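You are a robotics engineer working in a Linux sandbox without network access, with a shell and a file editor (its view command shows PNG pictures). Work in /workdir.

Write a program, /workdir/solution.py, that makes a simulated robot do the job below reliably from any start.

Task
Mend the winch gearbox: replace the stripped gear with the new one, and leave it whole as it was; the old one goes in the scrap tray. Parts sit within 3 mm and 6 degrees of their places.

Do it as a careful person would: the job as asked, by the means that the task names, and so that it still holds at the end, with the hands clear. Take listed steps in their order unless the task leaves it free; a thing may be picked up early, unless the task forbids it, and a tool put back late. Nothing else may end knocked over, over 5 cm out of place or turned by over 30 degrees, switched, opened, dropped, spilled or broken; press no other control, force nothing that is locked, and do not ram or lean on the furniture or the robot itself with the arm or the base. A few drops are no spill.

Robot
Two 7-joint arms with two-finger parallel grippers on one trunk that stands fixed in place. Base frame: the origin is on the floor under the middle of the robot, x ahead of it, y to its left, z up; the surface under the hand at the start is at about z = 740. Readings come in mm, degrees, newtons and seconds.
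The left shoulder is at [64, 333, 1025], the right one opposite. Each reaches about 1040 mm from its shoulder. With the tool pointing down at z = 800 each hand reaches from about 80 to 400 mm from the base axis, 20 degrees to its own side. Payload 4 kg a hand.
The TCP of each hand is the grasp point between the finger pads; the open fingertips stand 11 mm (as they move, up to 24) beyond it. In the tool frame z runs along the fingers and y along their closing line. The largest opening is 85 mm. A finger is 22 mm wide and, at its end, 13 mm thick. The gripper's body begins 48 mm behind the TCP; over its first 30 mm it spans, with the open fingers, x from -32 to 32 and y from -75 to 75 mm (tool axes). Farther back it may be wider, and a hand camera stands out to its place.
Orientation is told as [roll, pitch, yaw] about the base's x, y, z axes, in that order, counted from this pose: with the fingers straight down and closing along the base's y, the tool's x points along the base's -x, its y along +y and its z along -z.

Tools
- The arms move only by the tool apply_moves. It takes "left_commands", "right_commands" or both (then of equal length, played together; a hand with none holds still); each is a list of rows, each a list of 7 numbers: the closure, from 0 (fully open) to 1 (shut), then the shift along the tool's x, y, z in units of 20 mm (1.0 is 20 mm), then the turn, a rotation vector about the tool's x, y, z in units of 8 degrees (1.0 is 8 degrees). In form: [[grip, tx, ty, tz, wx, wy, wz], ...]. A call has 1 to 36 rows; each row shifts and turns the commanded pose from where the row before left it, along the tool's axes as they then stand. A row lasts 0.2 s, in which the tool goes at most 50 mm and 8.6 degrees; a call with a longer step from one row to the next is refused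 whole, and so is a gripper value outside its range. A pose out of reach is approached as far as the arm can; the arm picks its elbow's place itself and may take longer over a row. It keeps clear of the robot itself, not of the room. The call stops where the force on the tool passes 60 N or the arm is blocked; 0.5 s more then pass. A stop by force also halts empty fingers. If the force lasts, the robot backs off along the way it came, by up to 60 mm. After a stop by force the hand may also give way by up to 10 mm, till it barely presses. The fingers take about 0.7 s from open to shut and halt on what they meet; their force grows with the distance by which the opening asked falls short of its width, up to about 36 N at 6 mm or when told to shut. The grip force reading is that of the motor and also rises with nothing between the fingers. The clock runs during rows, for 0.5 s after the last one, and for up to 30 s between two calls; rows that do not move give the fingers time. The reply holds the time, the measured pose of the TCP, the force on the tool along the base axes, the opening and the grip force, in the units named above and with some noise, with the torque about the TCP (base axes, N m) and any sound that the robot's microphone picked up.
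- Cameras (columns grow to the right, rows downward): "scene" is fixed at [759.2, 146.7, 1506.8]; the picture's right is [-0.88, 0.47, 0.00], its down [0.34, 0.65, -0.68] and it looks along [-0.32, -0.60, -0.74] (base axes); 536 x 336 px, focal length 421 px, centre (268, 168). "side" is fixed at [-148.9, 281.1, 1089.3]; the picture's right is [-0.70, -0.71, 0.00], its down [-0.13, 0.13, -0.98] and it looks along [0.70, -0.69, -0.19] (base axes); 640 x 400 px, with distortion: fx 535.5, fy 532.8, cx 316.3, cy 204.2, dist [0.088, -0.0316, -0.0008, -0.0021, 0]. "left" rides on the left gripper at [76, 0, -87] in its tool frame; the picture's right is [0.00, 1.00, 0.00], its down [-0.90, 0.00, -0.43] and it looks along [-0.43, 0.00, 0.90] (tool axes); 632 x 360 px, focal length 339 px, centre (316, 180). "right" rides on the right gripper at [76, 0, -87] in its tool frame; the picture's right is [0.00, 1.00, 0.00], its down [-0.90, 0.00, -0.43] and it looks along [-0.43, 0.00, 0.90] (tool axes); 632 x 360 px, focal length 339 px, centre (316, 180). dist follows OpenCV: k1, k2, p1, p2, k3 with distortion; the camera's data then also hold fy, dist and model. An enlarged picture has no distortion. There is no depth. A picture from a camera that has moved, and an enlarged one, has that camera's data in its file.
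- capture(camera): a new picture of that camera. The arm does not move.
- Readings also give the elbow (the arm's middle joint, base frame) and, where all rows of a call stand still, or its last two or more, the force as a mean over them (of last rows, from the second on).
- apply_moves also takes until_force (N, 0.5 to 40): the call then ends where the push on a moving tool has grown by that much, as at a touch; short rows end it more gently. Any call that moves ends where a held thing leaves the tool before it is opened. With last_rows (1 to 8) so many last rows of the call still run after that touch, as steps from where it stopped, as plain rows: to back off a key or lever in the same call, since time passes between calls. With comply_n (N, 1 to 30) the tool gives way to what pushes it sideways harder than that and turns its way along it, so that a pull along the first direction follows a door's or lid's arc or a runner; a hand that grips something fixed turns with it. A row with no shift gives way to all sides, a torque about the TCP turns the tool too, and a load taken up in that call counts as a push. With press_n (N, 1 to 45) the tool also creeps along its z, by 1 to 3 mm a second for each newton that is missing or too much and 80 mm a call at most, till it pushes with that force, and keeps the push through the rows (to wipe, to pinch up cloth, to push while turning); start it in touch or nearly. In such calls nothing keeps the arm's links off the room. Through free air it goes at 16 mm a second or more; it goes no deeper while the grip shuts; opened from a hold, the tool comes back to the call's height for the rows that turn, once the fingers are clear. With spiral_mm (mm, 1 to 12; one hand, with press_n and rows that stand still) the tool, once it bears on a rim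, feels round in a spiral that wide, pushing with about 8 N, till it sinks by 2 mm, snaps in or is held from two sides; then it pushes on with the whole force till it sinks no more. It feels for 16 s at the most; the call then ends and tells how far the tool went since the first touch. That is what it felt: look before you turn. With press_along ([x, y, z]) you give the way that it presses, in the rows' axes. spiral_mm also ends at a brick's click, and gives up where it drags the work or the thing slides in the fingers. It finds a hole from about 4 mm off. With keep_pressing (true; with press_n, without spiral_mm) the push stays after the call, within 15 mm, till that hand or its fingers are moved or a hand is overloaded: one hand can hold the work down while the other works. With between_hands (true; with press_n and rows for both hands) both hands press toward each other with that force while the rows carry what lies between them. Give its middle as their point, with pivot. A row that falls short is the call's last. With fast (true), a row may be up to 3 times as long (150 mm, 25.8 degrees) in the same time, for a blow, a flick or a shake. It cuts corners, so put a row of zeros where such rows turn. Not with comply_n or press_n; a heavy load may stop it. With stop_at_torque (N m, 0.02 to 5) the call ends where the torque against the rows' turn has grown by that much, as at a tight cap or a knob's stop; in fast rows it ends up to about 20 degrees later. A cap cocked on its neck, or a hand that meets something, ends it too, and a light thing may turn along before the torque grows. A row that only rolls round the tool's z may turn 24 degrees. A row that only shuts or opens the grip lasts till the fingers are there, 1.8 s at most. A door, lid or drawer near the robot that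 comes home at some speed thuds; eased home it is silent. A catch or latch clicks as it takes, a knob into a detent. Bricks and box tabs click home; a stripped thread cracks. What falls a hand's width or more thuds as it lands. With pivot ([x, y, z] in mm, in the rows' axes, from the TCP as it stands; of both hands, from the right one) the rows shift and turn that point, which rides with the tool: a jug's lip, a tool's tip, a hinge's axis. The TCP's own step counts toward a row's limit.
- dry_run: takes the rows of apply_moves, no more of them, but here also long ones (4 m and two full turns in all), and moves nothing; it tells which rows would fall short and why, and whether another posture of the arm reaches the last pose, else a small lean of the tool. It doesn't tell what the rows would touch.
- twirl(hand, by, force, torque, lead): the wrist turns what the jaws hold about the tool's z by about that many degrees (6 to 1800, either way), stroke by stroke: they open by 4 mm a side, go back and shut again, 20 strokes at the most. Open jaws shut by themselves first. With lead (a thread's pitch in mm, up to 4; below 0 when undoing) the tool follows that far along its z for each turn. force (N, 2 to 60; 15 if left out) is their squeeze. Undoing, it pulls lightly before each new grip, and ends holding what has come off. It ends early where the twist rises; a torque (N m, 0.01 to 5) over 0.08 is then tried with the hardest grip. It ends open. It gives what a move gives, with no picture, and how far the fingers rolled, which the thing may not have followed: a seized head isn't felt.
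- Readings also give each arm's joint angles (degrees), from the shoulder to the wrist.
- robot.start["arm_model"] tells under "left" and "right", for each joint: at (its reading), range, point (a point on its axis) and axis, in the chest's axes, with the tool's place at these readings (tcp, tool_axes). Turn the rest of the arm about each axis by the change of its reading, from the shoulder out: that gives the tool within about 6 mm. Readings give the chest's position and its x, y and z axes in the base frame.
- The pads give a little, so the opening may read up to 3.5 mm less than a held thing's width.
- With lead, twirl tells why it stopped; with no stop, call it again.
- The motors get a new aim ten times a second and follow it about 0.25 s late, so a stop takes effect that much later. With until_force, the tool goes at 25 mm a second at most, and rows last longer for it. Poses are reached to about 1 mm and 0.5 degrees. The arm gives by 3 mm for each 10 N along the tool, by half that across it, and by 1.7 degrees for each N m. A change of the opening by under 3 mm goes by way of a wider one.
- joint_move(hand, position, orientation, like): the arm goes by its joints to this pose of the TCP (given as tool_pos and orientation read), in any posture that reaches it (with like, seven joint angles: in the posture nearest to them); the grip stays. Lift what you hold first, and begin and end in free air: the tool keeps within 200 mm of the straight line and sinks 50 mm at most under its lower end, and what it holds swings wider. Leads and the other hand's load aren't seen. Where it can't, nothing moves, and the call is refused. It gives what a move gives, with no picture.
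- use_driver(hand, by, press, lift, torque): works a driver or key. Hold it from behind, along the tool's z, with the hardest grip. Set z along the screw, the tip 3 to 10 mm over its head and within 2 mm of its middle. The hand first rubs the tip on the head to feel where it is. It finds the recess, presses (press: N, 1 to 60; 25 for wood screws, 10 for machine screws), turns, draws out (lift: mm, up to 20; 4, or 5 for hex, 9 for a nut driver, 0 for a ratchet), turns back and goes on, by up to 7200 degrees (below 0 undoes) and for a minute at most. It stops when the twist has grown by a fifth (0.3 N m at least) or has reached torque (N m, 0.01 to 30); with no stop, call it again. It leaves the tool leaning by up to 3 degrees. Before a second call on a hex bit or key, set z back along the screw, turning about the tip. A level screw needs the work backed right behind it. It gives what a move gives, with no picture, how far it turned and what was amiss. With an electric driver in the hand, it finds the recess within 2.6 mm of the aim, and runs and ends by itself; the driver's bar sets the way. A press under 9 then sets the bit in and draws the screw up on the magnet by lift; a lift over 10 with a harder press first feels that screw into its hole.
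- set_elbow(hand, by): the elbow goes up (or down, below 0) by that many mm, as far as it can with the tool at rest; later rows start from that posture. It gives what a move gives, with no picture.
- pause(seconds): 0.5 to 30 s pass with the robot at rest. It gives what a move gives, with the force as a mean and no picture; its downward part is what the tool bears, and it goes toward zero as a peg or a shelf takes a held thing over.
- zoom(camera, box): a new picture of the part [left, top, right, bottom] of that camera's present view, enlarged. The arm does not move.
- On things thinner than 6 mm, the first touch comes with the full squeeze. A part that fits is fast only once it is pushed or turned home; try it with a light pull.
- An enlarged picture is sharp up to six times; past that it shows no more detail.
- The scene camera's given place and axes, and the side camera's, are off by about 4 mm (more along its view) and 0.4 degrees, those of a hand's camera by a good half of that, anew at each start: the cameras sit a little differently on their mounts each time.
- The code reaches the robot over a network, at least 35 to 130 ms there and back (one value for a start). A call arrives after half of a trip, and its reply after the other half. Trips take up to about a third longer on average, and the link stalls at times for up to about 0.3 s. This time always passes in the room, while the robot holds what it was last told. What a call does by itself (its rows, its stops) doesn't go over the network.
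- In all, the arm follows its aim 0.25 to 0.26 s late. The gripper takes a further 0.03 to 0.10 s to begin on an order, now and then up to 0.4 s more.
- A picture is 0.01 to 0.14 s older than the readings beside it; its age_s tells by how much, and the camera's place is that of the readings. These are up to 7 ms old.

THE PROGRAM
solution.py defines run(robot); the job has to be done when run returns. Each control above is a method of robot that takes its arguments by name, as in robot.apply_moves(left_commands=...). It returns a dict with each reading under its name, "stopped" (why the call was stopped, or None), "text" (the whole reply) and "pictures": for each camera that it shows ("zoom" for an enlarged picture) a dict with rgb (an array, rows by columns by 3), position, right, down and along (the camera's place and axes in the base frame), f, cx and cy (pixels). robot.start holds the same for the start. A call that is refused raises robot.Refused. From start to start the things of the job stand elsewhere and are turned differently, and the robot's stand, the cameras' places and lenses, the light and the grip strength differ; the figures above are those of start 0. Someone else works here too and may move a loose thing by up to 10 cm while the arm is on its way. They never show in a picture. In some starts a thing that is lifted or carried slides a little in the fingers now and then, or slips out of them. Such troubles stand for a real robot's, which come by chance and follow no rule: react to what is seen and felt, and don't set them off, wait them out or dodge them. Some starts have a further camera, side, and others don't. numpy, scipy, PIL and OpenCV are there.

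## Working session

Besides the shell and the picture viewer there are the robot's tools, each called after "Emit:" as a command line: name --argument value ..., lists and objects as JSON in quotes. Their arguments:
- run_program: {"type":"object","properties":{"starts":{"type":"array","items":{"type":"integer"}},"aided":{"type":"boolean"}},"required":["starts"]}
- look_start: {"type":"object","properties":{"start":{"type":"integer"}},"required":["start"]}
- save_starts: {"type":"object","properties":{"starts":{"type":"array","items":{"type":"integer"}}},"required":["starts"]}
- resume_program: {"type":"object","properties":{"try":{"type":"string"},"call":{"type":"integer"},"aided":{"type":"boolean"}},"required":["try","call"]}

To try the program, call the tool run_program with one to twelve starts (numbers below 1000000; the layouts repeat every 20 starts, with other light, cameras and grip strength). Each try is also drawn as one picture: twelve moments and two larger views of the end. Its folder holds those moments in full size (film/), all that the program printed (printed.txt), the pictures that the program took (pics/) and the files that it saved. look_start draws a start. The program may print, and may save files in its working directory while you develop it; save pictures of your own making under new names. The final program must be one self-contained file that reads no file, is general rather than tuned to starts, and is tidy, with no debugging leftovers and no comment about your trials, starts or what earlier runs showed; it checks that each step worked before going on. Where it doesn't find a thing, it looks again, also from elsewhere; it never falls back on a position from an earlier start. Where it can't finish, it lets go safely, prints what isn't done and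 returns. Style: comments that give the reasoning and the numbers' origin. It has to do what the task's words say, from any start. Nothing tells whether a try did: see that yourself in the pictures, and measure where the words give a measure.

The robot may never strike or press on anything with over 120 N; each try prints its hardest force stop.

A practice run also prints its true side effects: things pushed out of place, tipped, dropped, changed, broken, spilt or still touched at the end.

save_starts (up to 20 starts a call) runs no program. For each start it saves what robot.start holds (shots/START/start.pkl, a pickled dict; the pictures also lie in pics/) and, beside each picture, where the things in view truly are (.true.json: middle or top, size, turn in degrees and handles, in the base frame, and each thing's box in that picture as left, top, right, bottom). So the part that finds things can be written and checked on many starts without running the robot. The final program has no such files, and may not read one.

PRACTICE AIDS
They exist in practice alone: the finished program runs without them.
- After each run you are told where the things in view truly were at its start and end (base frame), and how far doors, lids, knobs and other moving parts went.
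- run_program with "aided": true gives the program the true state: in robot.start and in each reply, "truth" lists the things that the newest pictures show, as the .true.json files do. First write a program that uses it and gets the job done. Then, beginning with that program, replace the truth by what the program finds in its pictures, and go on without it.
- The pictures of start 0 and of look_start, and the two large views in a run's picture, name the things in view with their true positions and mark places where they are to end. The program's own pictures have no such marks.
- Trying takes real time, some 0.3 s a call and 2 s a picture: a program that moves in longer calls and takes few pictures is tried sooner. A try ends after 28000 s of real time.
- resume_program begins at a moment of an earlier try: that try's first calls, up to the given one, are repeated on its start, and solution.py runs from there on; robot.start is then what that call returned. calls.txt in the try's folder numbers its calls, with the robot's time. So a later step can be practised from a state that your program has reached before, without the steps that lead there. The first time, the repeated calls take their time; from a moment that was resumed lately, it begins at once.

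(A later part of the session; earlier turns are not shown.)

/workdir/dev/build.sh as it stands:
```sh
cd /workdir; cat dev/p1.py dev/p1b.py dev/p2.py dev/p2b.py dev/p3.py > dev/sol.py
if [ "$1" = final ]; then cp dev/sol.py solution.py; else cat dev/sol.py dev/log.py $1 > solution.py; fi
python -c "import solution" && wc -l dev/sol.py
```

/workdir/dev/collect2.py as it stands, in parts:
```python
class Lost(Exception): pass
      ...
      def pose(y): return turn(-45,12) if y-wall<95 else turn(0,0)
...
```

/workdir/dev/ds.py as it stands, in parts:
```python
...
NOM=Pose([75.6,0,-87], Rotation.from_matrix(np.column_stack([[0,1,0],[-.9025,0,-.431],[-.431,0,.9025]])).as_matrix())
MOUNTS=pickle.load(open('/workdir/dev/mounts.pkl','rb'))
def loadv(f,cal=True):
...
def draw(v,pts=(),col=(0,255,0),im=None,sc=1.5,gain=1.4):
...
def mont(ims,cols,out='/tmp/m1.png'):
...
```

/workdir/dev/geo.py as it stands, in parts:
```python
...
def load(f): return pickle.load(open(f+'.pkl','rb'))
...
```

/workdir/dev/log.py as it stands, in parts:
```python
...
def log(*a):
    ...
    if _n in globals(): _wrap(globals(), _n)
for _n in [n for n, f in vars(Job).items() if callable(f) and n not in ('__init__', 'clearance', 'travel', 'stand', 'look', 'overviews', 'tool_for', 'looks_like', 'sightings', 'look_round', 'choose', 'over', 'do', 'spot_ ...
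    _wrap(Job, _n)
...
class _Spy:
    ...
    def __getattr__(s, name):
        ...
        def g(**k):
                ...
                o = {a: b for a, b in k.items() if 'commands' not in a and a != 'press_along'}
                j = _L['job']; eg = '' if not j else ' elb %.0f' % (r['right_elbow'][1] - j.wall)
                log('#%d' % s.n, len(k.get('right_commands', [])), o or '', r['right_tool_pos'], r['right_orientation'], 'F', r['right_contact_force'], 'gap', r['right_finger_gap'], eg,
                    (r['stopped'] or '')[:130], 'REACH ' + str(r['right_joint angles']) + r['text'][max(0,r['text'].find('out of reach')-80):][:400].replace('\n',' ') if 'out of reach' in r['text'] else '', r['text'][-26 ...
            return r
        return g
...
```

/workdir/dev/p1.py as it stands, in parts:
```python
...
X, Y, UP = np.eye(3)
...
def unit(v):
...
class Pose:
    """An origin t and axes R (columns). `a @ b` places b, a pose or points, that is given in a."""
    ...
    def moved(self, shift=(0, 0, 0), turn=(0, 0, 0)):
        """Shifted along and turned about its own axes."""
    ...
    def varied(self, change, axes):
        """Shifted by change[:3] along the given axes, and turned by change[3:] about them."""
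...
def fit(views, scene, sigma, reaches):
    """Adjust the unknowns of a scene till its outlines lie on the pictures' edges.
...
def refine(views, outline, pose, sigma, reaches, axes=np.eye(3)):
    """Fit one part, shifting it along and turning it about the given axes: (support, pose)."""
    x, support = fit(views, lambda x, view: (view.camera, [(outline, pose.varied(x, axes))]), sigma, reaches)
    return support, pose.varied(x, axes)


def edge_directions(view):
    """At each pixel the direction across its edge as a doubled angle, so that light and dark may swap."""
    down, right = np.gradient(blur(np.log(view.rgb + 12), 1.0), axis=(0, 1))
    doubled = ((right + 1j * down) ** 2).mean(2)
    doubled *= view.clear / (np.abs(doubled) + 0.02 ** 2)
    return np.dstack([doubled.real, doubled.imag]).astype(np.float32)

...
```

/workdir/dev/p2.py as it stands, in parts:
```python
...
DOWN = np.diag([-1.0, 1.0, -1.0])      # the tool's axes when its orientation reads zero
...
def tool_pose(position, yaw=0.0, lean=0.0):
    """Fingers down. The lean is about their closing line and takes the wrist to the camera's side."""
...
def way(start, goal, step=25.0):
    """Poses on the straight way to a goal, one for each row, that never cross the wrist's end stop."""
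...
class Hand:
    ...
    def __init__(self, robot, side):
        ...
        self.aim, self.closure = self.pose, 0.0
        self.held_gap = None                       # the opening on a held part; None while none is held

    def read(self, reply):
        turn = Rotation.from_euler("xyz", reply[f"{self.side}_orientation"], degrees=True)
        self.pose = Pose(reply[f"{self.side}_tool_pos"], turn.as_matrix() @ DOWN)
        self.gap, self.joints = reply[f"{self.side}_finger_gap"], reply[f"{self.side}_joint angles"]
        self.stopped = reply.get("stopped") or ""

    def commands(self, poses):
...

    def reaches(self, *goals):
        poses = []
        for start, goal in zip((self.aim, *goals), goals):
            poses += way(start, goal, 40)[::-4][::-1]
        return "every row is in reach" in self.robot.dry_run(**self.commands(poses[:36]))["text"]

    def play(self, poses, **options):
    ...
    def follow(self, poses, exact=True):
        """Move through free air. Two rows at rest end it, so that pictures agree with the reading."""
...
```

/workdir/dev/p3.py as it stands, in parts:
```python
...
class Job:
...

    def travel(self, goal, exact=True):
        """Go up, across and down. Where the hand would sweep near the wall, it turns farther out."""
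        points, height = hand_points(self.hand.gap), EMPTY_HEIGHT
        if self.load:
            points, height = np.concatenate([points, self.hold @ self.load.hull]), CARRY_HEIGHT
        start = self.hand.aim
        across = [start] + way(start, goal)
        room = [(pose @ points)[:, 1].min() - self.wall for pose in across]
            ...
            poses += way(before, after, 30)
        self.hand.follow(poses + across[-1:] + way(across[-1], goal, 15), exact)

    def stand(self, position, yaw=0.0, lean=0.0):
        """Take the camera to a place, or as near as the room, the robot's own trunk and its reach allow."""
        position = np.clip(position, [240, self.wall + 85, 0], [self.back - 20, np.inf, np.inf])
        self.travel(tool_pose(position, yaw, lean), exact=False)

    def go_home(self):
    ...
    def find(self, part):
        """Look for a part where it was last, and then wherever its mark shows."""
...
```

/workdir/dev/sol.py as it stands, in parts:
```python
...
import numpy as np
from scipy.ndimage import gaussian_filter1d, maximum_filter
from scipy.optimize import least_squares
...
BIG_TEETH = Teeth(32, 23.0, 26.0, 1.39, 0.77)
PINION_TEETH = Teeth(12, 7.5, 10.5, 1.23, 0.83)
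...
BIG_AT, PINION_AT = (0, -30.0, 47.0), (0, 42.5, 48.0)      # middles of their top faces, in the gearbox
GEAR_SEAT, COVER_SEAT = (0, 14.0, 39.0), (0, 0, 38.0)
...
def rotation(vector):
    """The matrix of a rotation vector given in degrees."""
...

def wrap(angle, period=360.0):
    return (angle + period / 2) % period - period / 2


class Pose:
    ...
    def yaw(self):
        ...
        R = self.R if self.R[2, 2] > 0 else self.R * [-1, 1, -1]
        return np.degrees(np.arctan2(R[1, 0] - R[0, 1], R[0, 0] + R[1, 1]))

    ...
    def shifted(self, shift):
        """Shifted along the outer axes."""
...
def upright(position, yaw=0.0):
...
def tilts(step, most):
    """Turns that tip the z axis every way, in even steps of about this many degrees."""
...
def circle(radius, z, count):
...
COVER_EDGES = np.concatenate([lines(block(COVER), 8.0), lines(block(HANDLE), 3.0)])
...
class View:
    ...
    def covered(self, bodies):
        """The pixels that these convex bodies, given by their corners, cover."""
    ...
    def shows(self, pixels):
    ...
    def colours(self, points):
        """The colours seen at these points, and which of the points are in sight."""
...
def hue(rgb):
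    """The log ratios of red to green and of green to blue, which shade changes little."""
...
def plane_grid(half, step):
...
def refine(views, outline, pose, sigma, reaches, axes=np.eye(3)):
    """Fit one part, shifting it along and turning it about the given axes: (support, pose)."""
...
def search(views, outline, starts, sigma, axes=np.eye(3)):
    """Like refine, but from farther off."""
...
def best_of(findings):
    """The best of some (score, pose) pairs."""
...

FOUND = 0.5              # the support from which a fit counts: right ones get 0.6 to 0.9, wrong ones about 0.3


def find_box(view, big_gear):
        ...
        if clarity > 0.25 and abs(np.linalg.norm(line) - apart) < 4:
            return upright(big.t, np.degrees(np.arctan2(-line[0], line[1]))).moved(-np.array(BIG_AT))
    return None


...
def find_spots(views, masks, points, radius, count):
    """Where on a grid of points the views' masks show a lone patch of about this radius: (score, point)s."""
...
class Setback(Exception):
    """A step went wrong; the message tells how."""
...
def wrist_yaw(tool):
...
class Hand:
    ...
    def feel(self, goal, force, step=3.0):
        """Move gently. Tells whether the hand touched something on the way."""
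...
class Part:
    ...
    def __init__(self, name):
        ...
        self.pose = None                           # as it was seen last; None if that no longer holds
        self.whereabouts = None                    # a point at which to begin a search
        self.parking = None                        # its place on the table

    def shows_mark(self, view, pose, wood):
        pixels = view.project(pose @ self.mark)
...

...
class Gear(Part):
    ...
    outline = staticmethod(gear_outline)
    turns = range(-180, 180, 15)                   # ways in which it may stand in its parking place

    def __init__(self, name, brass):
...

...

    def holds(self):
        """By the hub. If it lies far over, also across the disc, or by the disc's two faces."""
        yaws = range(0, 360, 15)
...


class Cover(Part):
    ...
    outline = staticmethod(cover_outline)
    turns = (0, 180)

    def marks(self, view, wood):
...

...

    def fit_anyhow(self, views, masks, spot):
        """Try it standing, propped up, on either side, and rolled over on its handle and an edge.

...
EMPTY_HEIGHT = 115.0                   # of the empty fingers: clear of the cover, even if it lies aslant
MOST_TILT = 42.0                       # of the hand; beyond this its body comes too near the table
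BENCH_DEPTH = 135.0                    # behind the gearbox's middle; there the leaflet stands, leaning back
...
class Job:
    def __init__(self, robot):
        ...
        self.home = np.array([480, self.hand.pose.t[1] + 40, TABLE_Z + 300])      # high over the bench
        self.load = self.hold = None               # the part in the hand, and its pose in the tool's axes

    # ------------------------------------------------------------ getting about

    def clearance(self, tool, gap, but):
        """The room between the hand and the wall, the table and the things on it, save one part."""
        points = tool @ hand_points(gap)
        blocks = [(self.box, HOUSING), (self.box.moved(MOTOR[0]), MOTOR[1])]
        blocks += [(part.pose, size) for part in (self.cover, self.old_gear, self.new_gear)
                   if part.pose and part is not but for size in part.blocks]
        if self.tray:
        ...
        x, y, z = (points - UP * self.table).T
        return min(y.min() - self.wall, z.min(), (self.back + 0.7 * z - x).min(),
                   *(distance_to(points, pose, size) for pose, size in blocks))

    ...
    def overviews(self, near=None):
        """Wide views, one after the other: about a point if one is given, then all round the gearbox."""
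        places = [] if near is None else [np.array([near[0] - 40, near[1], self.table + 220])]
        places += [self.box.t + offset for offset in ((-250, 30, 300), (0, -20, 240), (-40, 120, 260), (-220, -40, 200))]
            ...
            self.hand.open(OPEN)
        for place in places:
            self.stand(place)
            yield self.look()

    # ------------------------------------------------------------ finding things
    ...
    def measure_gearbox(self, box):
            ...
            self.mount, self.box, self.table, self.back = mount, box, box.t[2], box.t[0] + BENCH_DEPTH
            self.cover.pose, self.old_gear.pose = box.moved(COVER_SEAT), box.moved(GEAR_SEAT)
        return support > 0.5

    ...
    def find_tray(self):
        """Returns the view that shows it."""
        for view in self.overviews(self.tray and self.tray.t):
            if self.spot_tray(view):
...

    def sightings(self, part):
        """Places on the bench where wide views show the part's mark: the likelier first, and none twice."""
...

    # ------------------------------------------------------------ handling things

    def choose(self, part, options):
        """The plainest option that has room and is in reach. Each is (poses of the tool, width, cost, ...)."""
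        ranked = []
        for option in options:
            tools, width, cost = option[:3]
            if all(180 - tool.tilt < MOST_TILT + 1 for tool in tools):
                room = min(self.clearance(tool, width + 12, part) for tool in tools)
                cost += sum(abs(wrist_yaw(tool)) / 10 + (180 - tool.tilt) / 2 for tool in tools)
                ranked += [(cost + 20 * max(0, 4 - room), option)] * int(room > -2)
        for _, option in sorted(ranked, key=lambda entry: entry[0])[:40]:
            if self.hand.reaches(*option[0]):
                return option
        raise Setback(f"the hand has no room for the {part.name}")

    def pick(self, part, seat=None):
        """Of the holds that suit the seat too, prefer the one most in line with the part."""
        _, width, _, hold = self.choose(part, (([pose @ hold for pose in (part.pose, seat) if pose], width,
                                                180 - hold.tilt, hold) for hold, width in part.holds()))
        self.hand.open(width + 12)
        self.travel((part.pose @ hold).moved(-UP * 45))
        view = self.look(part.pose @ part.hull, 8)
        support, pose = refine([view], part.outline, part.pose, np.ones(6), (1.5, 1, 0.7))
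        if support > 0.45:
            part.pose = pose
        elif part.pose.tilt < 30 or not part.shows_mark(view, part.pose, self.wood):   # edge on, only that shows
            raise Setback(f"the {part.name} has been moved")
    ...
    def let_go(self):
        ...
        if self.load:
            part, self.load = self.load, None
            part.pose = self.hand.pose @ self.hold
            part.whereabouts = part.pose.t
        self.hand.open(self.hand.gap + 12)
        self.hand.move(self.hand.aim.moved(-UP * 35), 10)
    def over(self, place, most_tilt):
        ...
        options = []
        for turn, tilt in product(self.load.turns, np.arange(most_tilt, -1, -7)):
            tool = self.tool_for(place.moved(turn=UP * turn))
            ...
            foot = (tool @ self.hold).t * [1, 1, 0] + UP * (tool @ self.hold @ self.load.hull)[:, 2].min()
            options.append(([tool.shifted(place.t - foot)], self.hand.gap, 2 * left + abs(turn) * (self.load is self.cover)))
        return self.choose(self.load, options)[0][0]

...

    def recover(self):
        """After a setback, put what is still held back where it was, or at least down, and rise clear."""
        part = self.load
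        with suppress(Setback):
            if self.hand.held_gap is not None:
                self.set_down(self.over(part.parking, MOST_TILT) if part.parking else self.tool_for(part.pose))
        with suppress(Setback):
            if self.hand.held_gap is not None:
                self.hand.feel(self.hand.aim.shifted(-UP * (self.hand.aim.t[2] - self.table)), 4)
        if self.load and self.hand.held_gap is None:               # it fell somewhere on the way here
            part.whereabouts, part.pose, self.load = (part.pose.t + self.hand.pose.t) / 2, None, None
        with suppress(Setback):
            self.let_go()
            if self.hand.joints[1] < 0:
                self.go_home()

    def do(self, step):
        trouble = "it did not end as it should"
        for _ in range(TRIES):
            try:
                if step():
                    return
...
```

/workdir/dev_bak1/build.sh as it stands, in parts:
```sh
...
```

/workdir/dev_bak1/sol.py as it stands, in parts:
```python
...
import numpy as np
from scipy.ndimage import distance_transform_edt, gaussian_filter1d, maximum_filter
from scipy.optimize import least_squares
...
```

View /tmp/m1.png

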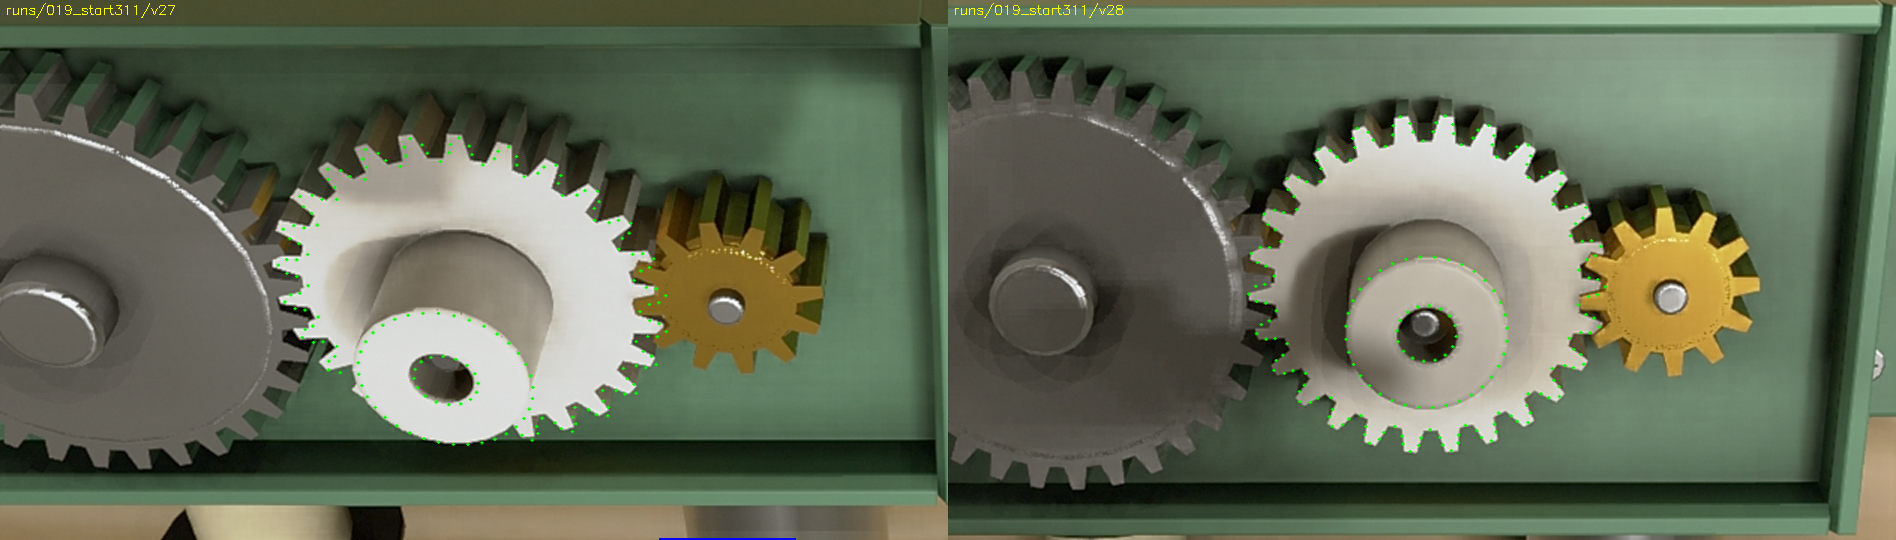

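```bash
cd /workdir; for d in runs/018_* runs/017_*; do echo "== $d"; grep -m1 "TRUTH gearbox cover" $d/log.txt | sed -e 's/  */ /g'; grep -A3 "FORCED DROP cover" $d/log.txt | sed -e 's/  */ /g' | cut -c1-120 | grep -v SETB; done 2>/dev/null | head -70; echo; grep -l "slipped out" runs/01[2-6]_*/log.txt runs/019_*/log.txt; python - <<'E'
import pickle,numpy as np
for i in range(0,20,3):
    s=pickle.load(open(f'shots/{i}/start.pkl','rb')); print(s['chest position'],s['chest axes'][0],s['right_tool_pos'],s['right_joint angles'])
E
```

```text
== runs/018_start221
 0.0 TRUTH gearbox cover [638.0, -442.0, 800.0] yaw -90.0 tilt 0
 55.2 FORCED DROP cover
 59.3 TRUTH gearbox cover [620.0, -296.0, 762.0] yaw -121.0 tilt 177
 59.3 #35 13 [663.4, -273.2, 869.8] [0.4, 0.1, 0.2] F [0.6, 0.0, 0.0] gap 0.0 elb 382 
== runs/018_start222
 0.0 TRUTH gearbox cover [638.0, -492.0, 800.0] yaw -90.0 tilt 0
 55.0 FORCED DROP cover
 59.1 TRUTH gearbox cover [721.0, -371.0, 761.0] yaw -41.0 tilt 145
 59.1 #35 12 [694.8, -345.0, 869.5] [-0.1, 0.1, 0.1] F [-0.1, 0.2, 0.2] gap 0.0 elb 380 
== runs/018_start223
 0.0 TRUTH gearbox cover [638.0, -342.0, 800.0] yaw -90.0 tilt 0
 64.6 FORCED DROP cover
 68.2 TRUTH gearbox cover [632.0, -324.0, 809.0] yaw -70.0 tilt 1
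 68.2 #36 9 [650.1, -245.1, 870.3] [0.0, 0.0, 0.6] F [-0.2, -0.5, -1.0] gap 0.2 elb 343 
== runs/018_start224
 0.0 TRUTH gearbox cover [538.0, -492.0, 800.0] yaw -90.0 tilt 0
 259.8 FORCED DROP cover
 263.8 TRUTH gearbox cover [640.0, -334.0, 761.0] yaw -60.0 tilt 145
 263.8 #151 13 [548.9, -430.8, 869.9] [-0.2, -0.2, 0.1] F [0.0, 0.3, -0.1] gap 0.1 elb 409 
== runs/018_start225
 0.0 TRUTH gearbox cover [688.0, -492.0, 800.0] yaw -90.0 tilt 0
 56.2 FORCED DROP cover
 59.9 TRUTH gearbox cover [797.0, -344.0, 761.0] yaw -42.0 tilt 145
 59.9 #35 10 [701.5, -370.9, 869.1] [-0.3, -0.2, -0.3] F [0.2, 0.4, -0.6] gap 0.0 elb 375 
== runs/018_start227
 0.0 TRUTH gearbox cover [538.0, -392.0, 800.0] yaw -90.0 tilt 0
 55.4 FORCED DROP cover
 59.6 TRUTH gearbox cover [514.0, -251.0, 763.0] yaw -127.0 tilt 141
 59.6 #35 13 [559.2, -221.6, 869.1] [0.2, -0.1, 0.1] F [-0.4, -0.5, -0.5] gap 0.0 elb 357 
== runs/018_start230
 0.0 TRUTH gearbox cover [588.0, -342.0, 800.0] yaw -90.0 tilt 0
 66.1 FORCED DROP cover
 70.4 TRUTH gearbox cover [707.0, -183.0, 761.0] yaw -82.0 tilt 145
 70.4 #36 12 [606.6, -172.3, 869.5] [0.3, 0.6, 0.1] F [-0.2, 0.1, -0.5] gap 0.2 elb 382 
== runs/018_start232
 0.0 TRUTH gearbox cover [638.0, -442.0, 800.0] yaw -90.0 tilt 0
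 187.6 FORCED DROP cover
 191.0 TRUTH gearbox cover [632.0, -420.0, 809.0] yaw -70.0 tilt 1
 191.0 #65 9 [648.8, -342.5, 865.2] [-0.4, 0.1, 0.3] F [0.4, 0.5, 0.5] gap 0.1 elb 398 
== runs/017_start221
 0.0 TRUTH gearbox cover [638.0, -442.0, 800.0] yaw -90.0 tilt 0
== runs/017_start222
 0.0 TRUTH gearbox cover [638.0, -492.0, 800.0] yaw -90.0 tilt 0
 54.6 FORCED DROP cover
 58.7 TRUTH gearbox cover [768.0, -410.0, 761.0] yaw -81.0 tilt 145
 58.7 #35 13 [733.6, -323.2, 868.0] [-0.1, 0.3, -0.1] F [0.3, 0.2, 0.3] gap 0.0 elb 375 
== runs/017_start223
 0.0 TRUTH gearbox cover [638.0, -342.0, 800.0] yaw -90.0 tilt 0
 64.0 FORCED DROP cover
 67.5 TRUTH gearbox cover [670.0, -259.0, 791.0] yaw -109.0 tilt 27
 67.5 #36 10 [655.6, -238.4, 869.1] [-0.4, 0.4, -0.1] F [0.0, 0.0, -0.5] gap 0.0 elb 348 
== runs/017_start227
 0.0 TRUTH gearbox cover [538.0, -392.0, 800.0] yaw -90.0 tilt 0
 55.5 FORCED DROP cover
 58.9 TRUTH gearbox cover [556.0, -315.0, 794.0] yaw -89.0 tilt 31
 58.9 #35 10 [556.8, -286.1, 864.9] [-0.1, -0.2, 0.0] F [-0.3, 0.3, 0.3] gap 0.3 elb 322 
--
 106.4 FORCED DROP cover
 110.4 TRUTH gearbox cover [652.0, -277.0, 761.0] yaw -87.0 tilt 145
 110.4 #56 12 [565.8, -238.6, 876.3] [-4.6, 3.9, -1.1] F [-0.1, -0.2, 0.3] gap 0.2 elb 417 
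== runs/017_start230
 0.0 TRUTH gearbox cover [588.0, -342.0, 800.0] yaw -90.0 tilt 0
== runs/017_start232
 0.0 TRUTH gearbox cover [638.0, -442.0, 800.0] yaw -90.0 tilt 0
 64.5 FORCED DROP cover
 67.7 TRUTH gearbox cover [638.0, -443.0, 801.0] yaw -90.0 tilt 0
 67.7 #36 8 [650.5, -378.7, 870.8] [-0.2, -0.3, 0.0] F [0.4, 0.3, -0.2] gap 0.1 elb 331 
--
 343.1 FORCED DROP cover

runs/014_start203/log.txt
runs/014_start210/log.txt
[0.1, -0.1, 1025.0] [1.0, 0.0, 0.0] [297.6, -454.8, 1055.7] [-43.8, -4.7, -14.3, 109.1, -1.2, 75.5, -150.2]
[-0.2, -0.1, 1024.8] [1.0, 0.0, 0.0] [314.9, -335.2, 1050.0] [-100.4, -29.8, -61.0, 110.6, -25.8, 85.6, -134.8]
[0.1, 0.1, 1024.8] [1.0, 0.0, 0.0] [426.5, -459.6, 1100.7] [24.7, 13.9, 57.8, 86.3, -11.7, 86.2, -146.8]
[0.1, -0.1, 1024.7] [1.0, 0.0004, 0.0] [287.2, -359.3, 1011.5] [-93.8, -23.6, -58.5, 119.5, -20.7, 74.3, -136.6]
[0.0, -0.0, 1024.7] [1.0, 0.0004, 0.0] [415.3, -499.6, 1024.9] [4.2, 14.5, 38.3, 96.5, -9.4, 72.3, -143.9]
[-0.0, 0.1, 1024.9] [1.0, 0.0, 0.0] [279.0, -365.1, 1095.8] [-83.3, -22.2, -46.0, 106.9, -15.7, 89.0, -140.2]
[0.0, 0.0, 1024.9] [1.0, 0.0004, 0.0] [300.9, -348.0, 1051.4] [-95.6, -26.5, -57.6, 112.0, -22.3, 83.5, -136.3]
```

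```bash
cd /workdir; rm -rf dev_bak2; cp -r dev dev_bak2; python - <<'E'
import re
def sub(f,a,b,n=1):
    s=open(f).read(); assert s.count(a)>=1,(f,a); assert n!=1 or s.count(a)==1,(f,a,s.count(a)); open(f,'w').write(s.replace(a,b))
# ---- p1: play between views
sub('dev/p1.py','''    """Fit one part, shifting it along and turning it about the given axes: (support, pose)."""
    x, support = fit(views, lambda x, view: (view.camera, [(outline, pose.varied(x, axes))]), sigma, reaches)
    return support, pose.varied(x, axes)
''','''    """Fit one part, shifting it along and turning it about the given axes: (support, pose).

    Views from different postures of the arm disagree by some 0.3 mm, so each may slide by that much.
    """
    def scene(x, view):
        slide = x[6:].reshape(-1, 2)[views.index(view)]
        return view.camera.moved([*slide, 0]), [(outline, pose.varied(x, axes))]

    x, support = fit(views, scene, [*sigma, *np.full(2 * len(views), 0.3 * (len(views) > 1))], reaches)
    return support, pose.varied(x, axes)
''')
# ---- p2: the arm's posture
sub('dev/p2.py','''        self.held_gap = None                       # the opening on a held part; None while none is held
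''','''        self.held_gap = None                       # the opening on a held part; None while none is held
        model = robot.start["arm_model"][side]
        joints = np.array([*model["point"][1::2], model["tcp"]])       # shoulder, elbow, wrist, TCP
        self.shoulder = robot.start["chest position"] + joints[0] @ robot.start["chest axes"]
        self.links = np.linalg.norm(np.diff(joints, axis=0), axis=1)
''')
sub('dev/p2.py','''        self.stopped = reply.get("stopped") or ""
''','''        self.elbow, self.stopped = reply[f"{self.side}_elbow"], reply.get("stopped") or ""

    def posture(self, tool):
        """With the elbow at its highest: its place, and the degrees by which the arm is then strained.

        Beside the joints' ends, an upright upper arm and a straight wrist or elbow count as strain:
        two axes fall in line there, and the arm swings its elbow out to get by.
        """
        upper, fore, hand = self.links
        line = tool @ (-UP * hand) - self.shoulder
        span, outward = np.linalg.norm(line), unit(line * [1, 1, 0])
        at_shoulder, at_wrist = (np.arccos(np.clip((a * a + span * span - b * b) / (2 * a * span), -1, 1))
                                 for a, b in ((upper, fore), (fore, upper)))
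        from_plumb = np.arccos(line[2] / span)
        lean = np.arctan2(-tool.R[:, 2] @ outward, -tool.R[2, 2])
        shoulder, wrist = from_plumb - at_shoulder, np.pi - from_plumb - at_wrist + lean
        values = np.array([np.degrees(shoulder), np.degrees(wrist), span / 4])      # 4 mm is about a degree
        strain = np.abs(values - np.clip(values, [6, 12, 275 / 4], [110, 108, (upper + fore - 20) / 4])).sum()
        return self.shoulder + upper * (np.sin(shoulder) * outward + np.cos(shoulder) * UP), strain

    def strain(self, tool):
        return self.posture(tool)[1]

    def raise_elbow(self):
        """Where the elbow has drifted toward the wall, on the right, swing it back up."""
        if self.elbow[1] < self.posture(self.pose)[0][1] - 25:
            with suppress(self.robot.Refused):
                self.read(self.robot.set_elbow(hand=self.side, by=100))
''')
sub('dev/p2.py','''    def reaches(self, *goals):
        poses = []
        for start, goal in zip((self.aim, *goals), goals):
            poses += way(start, goal, 40)[::-4][::-1]
        return "every row is in reach" in self.robot.dry_run(**self.commands(poses[:36]))["text"]
''','''    def reaches(self, poses):
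        """A dry run takes 36 rows, but long ones, so the poses are thinned out evenly."""
        poses = poses[::-(len(poses) // 36 + 1)][::-1]
        return "every row is in reach" in self.robot.dry_run(**self.commands(poses))["text"]
''')
# ---- p3
sub('dev/p3.py','''    def travel(self, goal, exact=True):
        """Go up, across and down. Where the hand would sweep near the wall, it turns farther out."""
''','''    def route(self, start, goal):
        """Up, across and down. Where the hand would sweep near the wall, it turns farther out."""
''')
sub('dev/p3.py','''        start = self.hand.aim
        across = [start]''','''        across = [start]''')
sub('dev/p3.py','''        self.hand.follow(poses + across[-1:] + way(across[-1], goal, 15), exact)

    def stand(self, position, yaw=0.0, lean=0.0):
        """Take the camera to a place, or as near as the room, the robot's own trunk and its reach allow."""
        position = np.clip(position, [240, self.wall + 85, 0], [self.back - 20, np.inf, np.inf])
        self.travel(tool_pose(position, yaw, lean), exact=False)
''','''        return poses + across[-1:] + way(across[-1], goal, 15)

    def travel(self, goal, exact=True):
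        self.hand.raise_elbow()
        self.hand.follow(self.route(self.hand.aim, goal), exact)

    def stand(self, position, yaw=0.0, lean=0.0):
        """Take the camera to a place. To spare the arm, it may swing about the point of the table below."""
        position = np.clip(position, [240, self.wall + 85, 0], [self.back - 20, np.inf, np.inf])
        below = Pose([*position[:2], self.table])
        tools = [below.moved(turn=Y * swing) @ below.inv @ tool_pose(position, yaw, lean)
                 for swing in sorted(range(-30, 31, 2), key=abs)]
        self.travel(min(tools, key=self.hand.strain), exact=False)
''')
sub('dev/log.py','''eg = '' if not j else ' elb %.0f' % (r['right_elbow'][1] - j.wall)''','''eg = '' if not j else ' elb %.0f/%.0f' % (r['right_elbow'][1] - j.wall, r['right_elbow'][1] - j.hand.posture(Pose(r['right_tool_pos'], Rotation.from_euler('xyz', r['right_orientation'], degrees=True).as_matrix() @ DOWN))[0][1]) + ' J' + ','.join('%.0f' % a for a in r['right_joint angles'])''')
sub('dev/log.py',"log('#%d' % s.n, len(","log('#%d' % s.n, name if name != 'apply_moves' else len(")
sub('dev/log.py',"'REACH ' + str(r['right_joint angles']) + r['text'][max(0,r['text'].find('out of reach')-80):][:400].replace('\\n',' ')","'REACH ' + r['text'][r['text'].find('out of reach')+44:][:130].split('\\n')[0]")
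sub('dev/log.py',"'clearance', 'travel',","'clearance', 'travel', 'route', 'marks',")
E
grep -n "REACH" dev/log.py | cut -c1-200
```

```text
72:                    (r['stopped'] or '')[:130], 'REACH ' + r['text'][r['text'].find('out of reach')+44:][:130].split('\n')[0] if 'out of reach' in r['text'] else '', r['text'][-260:].replace('\n', 
```

```bash
cd /workdir; cat > dev/sub.py <<'E'
def sub(f,a,b):
    f='/workdir/dev/'+f+'.py'; s=open(f).read(); assert s.count(a)==1,(f,a,s.count(a)); open(f,'w').write(s.replace(a,b))
def between(f,a,z,b):
    """replace from the start of a up to the start of z"""
    f='/workdir/dev/'+f+'.py'; s=open(f).read(); assert s.count(a)==1,(f,a,s.count(a)); i=s.index(a); j=s.index(z,i+1) if z else len(s); open(f,'w').write(s[:i]+b+s[j:])
E
cd dev; python - <<'E'
from sub import *
between('p2','    def posture(self, tool):','    def strain(self','''    def posture(self, tool):
        """With the elbow at its highest: its place, and the degrees by which the arm is then strained.

        Beside the joints' ends, an upright upper arm and a straight wrist or elbow count as strain:
        two axes fall in line there, and the arm swings its elbow out to get by.
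        """
        upper, fore, hand = self.links
        line = tool @ (-UP * hand) - self.shoulder
        span, outward = np.linalg.norm(line), unit(line * [1, 1, 0])
        forward = np.arccos(line[2] / span) - np.arccos(min((upper ** 2 + span ** 2 - fore ** 2) / (2 * upper * span), 1))
        elbow = upper * (np.sin(forward) * outward + np.cos(forward) * UP)
        forearm = line - elbow
        bend = bearing(-forearm[2], forearm @ outward) - bearing(-tool.R[2, 2], tool.R[:, 2] @ outward)
        twist = wrist_yaw(tool) - bearing(*outward[:2])
        twist += wrap(bearing(*-forearm @ tool.R[:, :2]) - twist)
        values = np.array([np.degrees(forward), span / 4, bend, twist])       # 4 mm of span are about a degree
        easy = np.clip(values, [6, 275 / 4, 12, -30], [110, (upper + fore - 20) / 4, 108, 345])
        return self.shoulder + elbow, np.abs(values - easy).sum()

''')
sub('p1','''def wrap(angle''','''def bearing(x, y):
    return np.degrees(np.arctan2(y, x))


def wrap(angle''')
sub('p1','return np.degrees(np.arctan2(R[1, 0] - R[0, 1], R[0, 0] + R[1, 1]))','return bearing(R[0, 0] + R[1, 1], R[1, 0] - R[0, 1])')
sub('p1b','np.degrees(np.arctan2(-line[0], line[1]))','bearing(line[1], -line[0])')
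sub('p1b','''FOUND = 0.5              # the support from which a fit counts: right ones get 0.6 to 0.9, wrong ones about 0.3
''','''FOUND = 0.5              # the support from which a fit counts: right ones get 0.6 to 0.9, wrong ones about 0.3
SURE = 0.65              # and that from which no better one is looked for
''')
# parts
sub('p2b','''        self.whereabouts = None                    # a point at which to begin a search
''','''        self.whereabouts = None                    # the last that is known of it; a search begins there
''')
sub('p2b','''    turns = range(-180, 180, 15)                   # ways in which it may stand in its parking place
''','')
sub('p2b','''    turns = (0, 180)
''','')
between('p2b','''        """Try it standing, propped up''','''    def holds(self):
        """By the handle''','''        """Try it standing, propped up, on either side, rolled over on its handle, and then any way over.

        Its ends are alike, so it counts as turned the lesser way.
        """
        findings = []
        over = [rotation(X * pitch) @ rotation(Y * roll) for pitch in range(-20, 21, 10) for roll in range(60, 301, 8)]
        for lies in ([np.eye(3)], tilts(8, 56), *([rotation(Y * roll)] for roll in (145, -145, 90, -90, 180)), over):
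            starts = [(upright(spot, yaw) @ Pose(R=R)).moved(-self.mark.mean(0))
                      for R in lies for yaw in range(-90, 90, 4)]
            _, pose = search(views, lambda eye: COVER_EDGES, starts, np.array([4, 4, 4, 3, 3, 3]))
            pose = pose.moved(turn=UP * 180 * (pose.R[:, 1] @ self.whereabouts.R[:, 1] < 0))
            findings.append(refine(views, cover_outline, pose, np.full(6, 2), (2, 1.5, 1, 0.7)))
            if findings[-1][0] > SURE:
                break
        return best_of(findings)

''')
# job
sub('p3','''MOST_TILT = 42.0 ''','''APPROACH = 45.0                        # the last stretch to a part, which goes along the fingers
MOST_TILT = 42.0 ''')
sub('p3','''        self.load = self.hold = None               # the part in the hand, and its pose in the tool's axes
''','''        self.load = self.hold = None               # the part in the hand, and its pose in the tool's axes
        self.chosen, self.shunned = None, []       # poses of the tool: the last one chosen, and those that failed
''')
sub('p3','''        """The room between the hand and the wall, the table and the things on it, save one part."""
''','''        """The room between the hand and the wall, the table and the things on it, save one part.

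        Cloths aren't modelled, so the table counts as rising all round the fingers, up to their height.
        """
''')
sub('p3','''        return min(y.min() - self.wall, z.min(), (self.back + 0.7 * z - x).min(),
''','''        ground = np.clip(0.6 * (np.hypot(x - tool.t[0], y - tool.t[1]) - 45), 0, 60)
        return min(y.min() - self.wall, (z - ground).min(), (self.back + 0.7 * z - x).min(),
''')
sub('p3','''            self.cover.pose, self.old_gear.pose = box.moved(COVER_SEAT), box.moved(GEAR_SEAT)
''','''            self.cover.seen_at(box.moved(COVER_SEAT))
            self.old_gear.seen_at(box.moved(GEAR_SEAT))
''')
sub('p2b','''    def shows_mark(self''','''    def seen_at(self, pose):
        self.pose = self.whereabouts = pose

    def shows_mark(self''')
between('p3','    def sightings(self, part):','    # ------------------------------------------------------------ handling','''    def marks(self, part, view):
        """The steel gear is much like the new one in colour, and the pinion like the old: they count little."""
        fixed = [self.box @ (circle(teeth.tip + 2, 0, 16)[:, 0] + at)
                 for at, teeth in ((BIG_AT, BIG_TEETH), (PINION_AT, PINION_TEETH))]
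        return np.minimum(part.marks(view, self.wood), 1 - 0.6 * view.covered(fixed))

    def sightings(self, part):
        """For one wide view after the other, up to three new places on the bench that show the part's mark."""
        bench = plane_grid((330, 330), 2.0) + self.box.t + UP * 30
        bench = bench[np.ix_(bench[:, 0, 0] < self.back + 10, bench[0, :, 1] > self.wall + 10)]
        near, tried = (part.whereabouts or self.box).t, []
        for view in self.overviews(part.whereabouts):
            spots = find_spots([view], [self.marks(part, view)], bench, part.mark_radius, 10)
            spots.sort(key=lambda spot: -spot[0] / (200 + np.linalg.norm(spot[1] - near)))
            places = [place for _, place in spots if all(np.linalg.norm(place - old) > 18 for old in tried)][:3]
            tried += places
            yield places

    def find(self, part):
        """Look for a part where it was last, and then wherever its mark shows."""
        def rated(views, support, pose):
            return support * any(part.shows_mark(view, pose, self.wood) for view in views[-2:] if pose), pose

        def examine(place):
            views = self.look_round(place, part.radius + 30, 3)
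            masks = [self.marks(part, view) for view in views]
            space = place + plane_grid((30, 30), 2.0)[:, :, None] + np.arange(-26, 60, 2.0)[:, None] * UP
            return best_of(rated(views, *part.fit_anyhow(views, masks, spot))
                           for _, spot in find_spots(views, masks, space, part.mark_radius, 1))

        findings = []
        if part.pose:
            views = self.look_round(part.pose @ part.hull, 12, 2)
            findings.append(rated(views, *part.fit_near(views, part.pose)))
        part.pose, sightings = None, self.sightings(part)
        while best_of(findings)[0] < FOUND:
            places = next(sightings, None)
            if places is None:
                raise Setback(f"the {part.name} was not found")
            findings += (examine(place) for place in places if best_of(findings)[0] < SURE)
        part.seen_at(best_of(findings)[1])

    def parking_place(self, part):
        """A bare patch of table on which a part has room to turn, near the gearbox and well out from the wall."""
        step = 2.5
        points = self.box @ plane_grid((250, 280), step)
        bare = np.zeros(points.shape[:2], bool)
        for view in self.overviews(self.box.moved(Y * 150)):
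            rgb, seen = view.colours(points)
            wooden = (np.abs(hue(rgb) - self.wood).max(-1) < 0.2) | (rgb > [245, 225, 150]).all(-1)   # or glare
            bare |= seen & (cv2.medianBlur(np.uint8(wooden), 7) > 0) & (points[..., 1] > self.wall + 30)
            room = distance_transform_edt(np.pad(bare, 1), step)[1:-1, 1:-1] - part.radius
            merit = np.minimum(room, 20) - np.linalg.norm(points - self.box @ (Y * 170), axis=-1) / 5
            if room.max() > 0:
                return Pose(points[room > 0][merit[room > 0].argmax()], self.box.R)
        raise Setback(f"there is no room on the table for the {part.name}")

''')
sub('p1','import gaussian_filter1d','import distance_transform_edt, gaussian_filter1d')
sub('p3','''about a point if one is given''','''about a pose if one is given''')
sub('p3','''np.array([near[0] - 40, near[1], self.table + 220])''','''np.array([near.t[0] - 40, near.t[1], self.table + 220])''')
sub('p3','self.overviews(self.tray and self.tray.t)','self.overviews(self.tray)')
between('p3','    def choose(self, part, options):','    def pick(self','''    def choose(self, part, options):
        """The plainest option that has room and is in reach. Each is (poses of the tool, width, cost, ...).

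        Costs are reckoned in degrees. What is much like a pose that has failed comes late.
        """
        ranked = []
        for option in options:
            tools, width, cost = option[:3]
            if all(180 - tool.tilt < MOST_TILT + 1 for tool in tools):
                room = min(self.clearance(tool, width + 12, part) for tool in tools)
                strain = max(self.hand.strain(tool.moved(-UP * back)) for tool in tools for back in (0, APPROACH))
                failures = sum(np.linalg.norm(pose.t - tools[0].t) < 25 and np.trace(pose.R.T @ tools[0].R) > 2.8
                               for pose in self.shunned)
                cost += sum(abs(wrist_yaw(tool)) / 10 + (180 - tool.tilt) / 2 for tool in tools)
                ranked += [(cost + 20 * max(0, 4 - room) + 4 * strain + 40 * failures, option)] * int(room > -2)
        for _, option in sorted(ranked, key=lambda entry: entry[0])[:40]:
            poses = [self.hand.aim]
            for tool in option[0]:
                poses += self.route(poses[-1], tool.moved(-UP * APPROACH)) + [tool]
            if self.hand.reaches(poses):
                self.chosen = option[0][0]
                return option
        raise Setback(f"the hand has no room for the {part.name}")

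''')
sub('p3','self.travel((part.pose @ hold).moved(-UP * 45))','self.travel((part.pose @ hold).moved(-UP * APPROACH))')
sub('p3','''            part, self.load = self.load, None
            part.pose = self.hand.pose @ self.hold
            part.whereabouts = part.pose.t
''','''            self.load.seen_at(self.hand.pose @ self.hold)
            self.load = None
''')
sub('p3','product(self.load.turns, ','product(range(-180, 180, 15), ')
sub('p3','''            options.append(([tool.shifted(place.t - foot)], self.hand.gap, 2 * left + abs(turn) * (self.load is self.cover)))
''','''            cost = 3 * left + abs(turn) / 4 * (self.load is self.cover)       # it is to go back as it was
            options.append(([tool.shifted(place.t - foot)], self.hand.gap, cost))
''')
between('p3','    def recover(self):','    def do(self','''    def recover(self):
        """After a setback, put what is still held back where it was, or at least down, and rise clear."""
        part = self.load
        if part and self.hand.held_gap is None:                    # it fell somewhere on the way here
            carried = self.hand.pose @ self.hold
            part.whereabouts, part.pose, self.load = Pose((part.pose.t + carried.t) / 2, carried.R), None, None
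        elif self.chosen:
            self.shunned.append(self.chosen)
        self.chosen = None
        with suppress(Setback):
            if self.hand.held_gap is not None:
                self.set_down(self.over(part.parking, MOST_TILT) if part.parking else self.tool_for(part.pose))
        with suppress(Setback):
            if self.hand.held_gap is not None:
                self.hand.feel(self.hand.aim.shifted(-UP * (self.hand.aim.t[2] - self.table)), 4)
        with suppress(Setback):
            self.let_go()
            if self.hand.joints[1] < 0:
                self.go_home()

''')
E
cd ..; bash dev/build.sh; cat dev/t_cov.py; cat dev/t_park.py
```

```text
1277 dev/sol.py
from ds import *
np.set_printoptions(precision=1,suppress=True,linewidth=200)
cases=[('017_start222',14),('017_start232',56),('017_start232',51),('017_start227',14),('017_start227',22)]
ims=[];c=Cover('c')
for d,n in cases:
    views=[loadv(f'runs/{d}/v{n+i:02d}') for i in range(3)]
    wood=pickle.load(open(views[0].name+'.pkl','rb'))['wood']
    masks=[c.marks(v,wood) for v in views]
    place=views[2].tool.t-UP*115
    space = plane_grid((36, 36), 2.0)[:, :, None] + np.arange(-26, 60, 2.0)[:, None] * UP + place
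    spot=find_spots(views,masks,space,10,1)[0][1]
    t0=time.time(); s,pose=c.fit_anyhow(views,masks,spot); tr=views[0].truth['gearbox cover']
    print(d,n,'%.2f'%s,pose@(UP*22),'%.0f %.0f'%(pose.tilt,pose.yaw),'true',tr['centre'],tr['tilt'],tr['yaw']+90,'spot',spot,tr.get('handles'),[c.shows_mark(v,pose,wood) for v in views],'%.1fs'%(time.time()-t0))
    for v,m in zip(views,masks):
        im=draw(v,sc=1); im=np.uint8(im*(1-m[...,None]/2)+m[...,None]*np.array([127,0,127])); ims.append(drawp(v,cover_outline,pose,im=im,sc=1))
mont(ims,3); im=cv2.imread('/tmp/m1.png'); cv2.imwrite('/tmp/m1.png',cv2.resize(im,None,fx=.7,fy=.7,interpolation=cv2.INTER_AREA))
from ds import *
import re
ims=[]
for d in sorted(glob.glob('runs/014*')+glob.glob('runs/017*')):
    L=open(d+'/log.txt').read()
    m=re.search(r'> parking_place cover.*?look (v\d+).*?< parking_place  <\[(.*?)\]',L,re.S)
    v=loadv(d+'/'+m[1]); p=pickle.load(open(v.name+'.pkl','rb')); box=Pose(*p['box']); wood=p['wood']
    off=np.array(m[2].split(),float)-box.t
    print(d[-3:],off[:2].round(),end='; ')
    if np.abs(off[:2]-[30,170]).max()>12:
        t=hue(v.rgb)-wood; bare=(cv2.medianBlur(np.float32(np.abs(t).max(-1)),5)<0.16)|(v.rgb[...,0]>245)
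        im=draw(v,sc=1); ims.append(im.copy()); im[~bare]=im[~bare]/2+np.array([127,0,127]); ims.append(im)
mont(ims[:12],4); im=cv2.imread('/tmp/m1.png'); cv2.imwrite('/tmp/m1.png',cv2.resize(im,None,fx=.7,fy=.7,interpolation=cv2.INTER_AREA))
```

```bash
cd /workdir/dev; python - <<'E'
from sub import *
sub('p3','''            findings += (examine(place) for place in places if best_of(findings)[0] < SURE)
''','''            for place in places:
                if best_of(findings)[0] < SURE:
                    findings.append(examine(place))
''')
E
cd ..; bash dev/build.sh; cat > dev/t_park.py <<'E'
from ds import *
import re,types
ims=[]
for d in sorted(glob.glob('runs/019*')):
    L=open(d+'/log.txt').read()
    m=re.search(r'> parking_place cover.*?look (v\d+).*?< parking_place  <\[(.*?)\]',L,re.S)
    v=loadv(d+'/'+m[1]); p=pickle.load(open(v.name+'.pkl','rb')); box=Pose(*p['box'])
    j=types.SimpleNamespace(box=box,wood=p['wood'],wall=p['wall'],overviews=lambda n:[v])
    try: P=Job.parking_place(j,Cover('c'))
    except Setback: print(d,'none'); ims.append(draw(v,sc=.75)); continue
    print(d[-3:],(P.t-box.t)[:2].round(),end='; ')
    ims.append(draw(v,P@circle(75,0,40)[:,0],sc=.75))
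mont(ims,4)
E
python dev/t_park.py
```

```text
1279 dev/sol.py
301 [ 68. 170.]; 302 [ 73. 167.]; 303 [ 67. 170.]; 304 [ 68. 170.]; 305 [ 68. 170.]; 306 [ 72. 168.]; 307 [ 67. 170.]; 308 [ 65. 170.]; 309 [ 68. 170.]; 310 [ 68. 170.]; 311 [ 68. 170.]; 312 [ 67. 170.]; 
```

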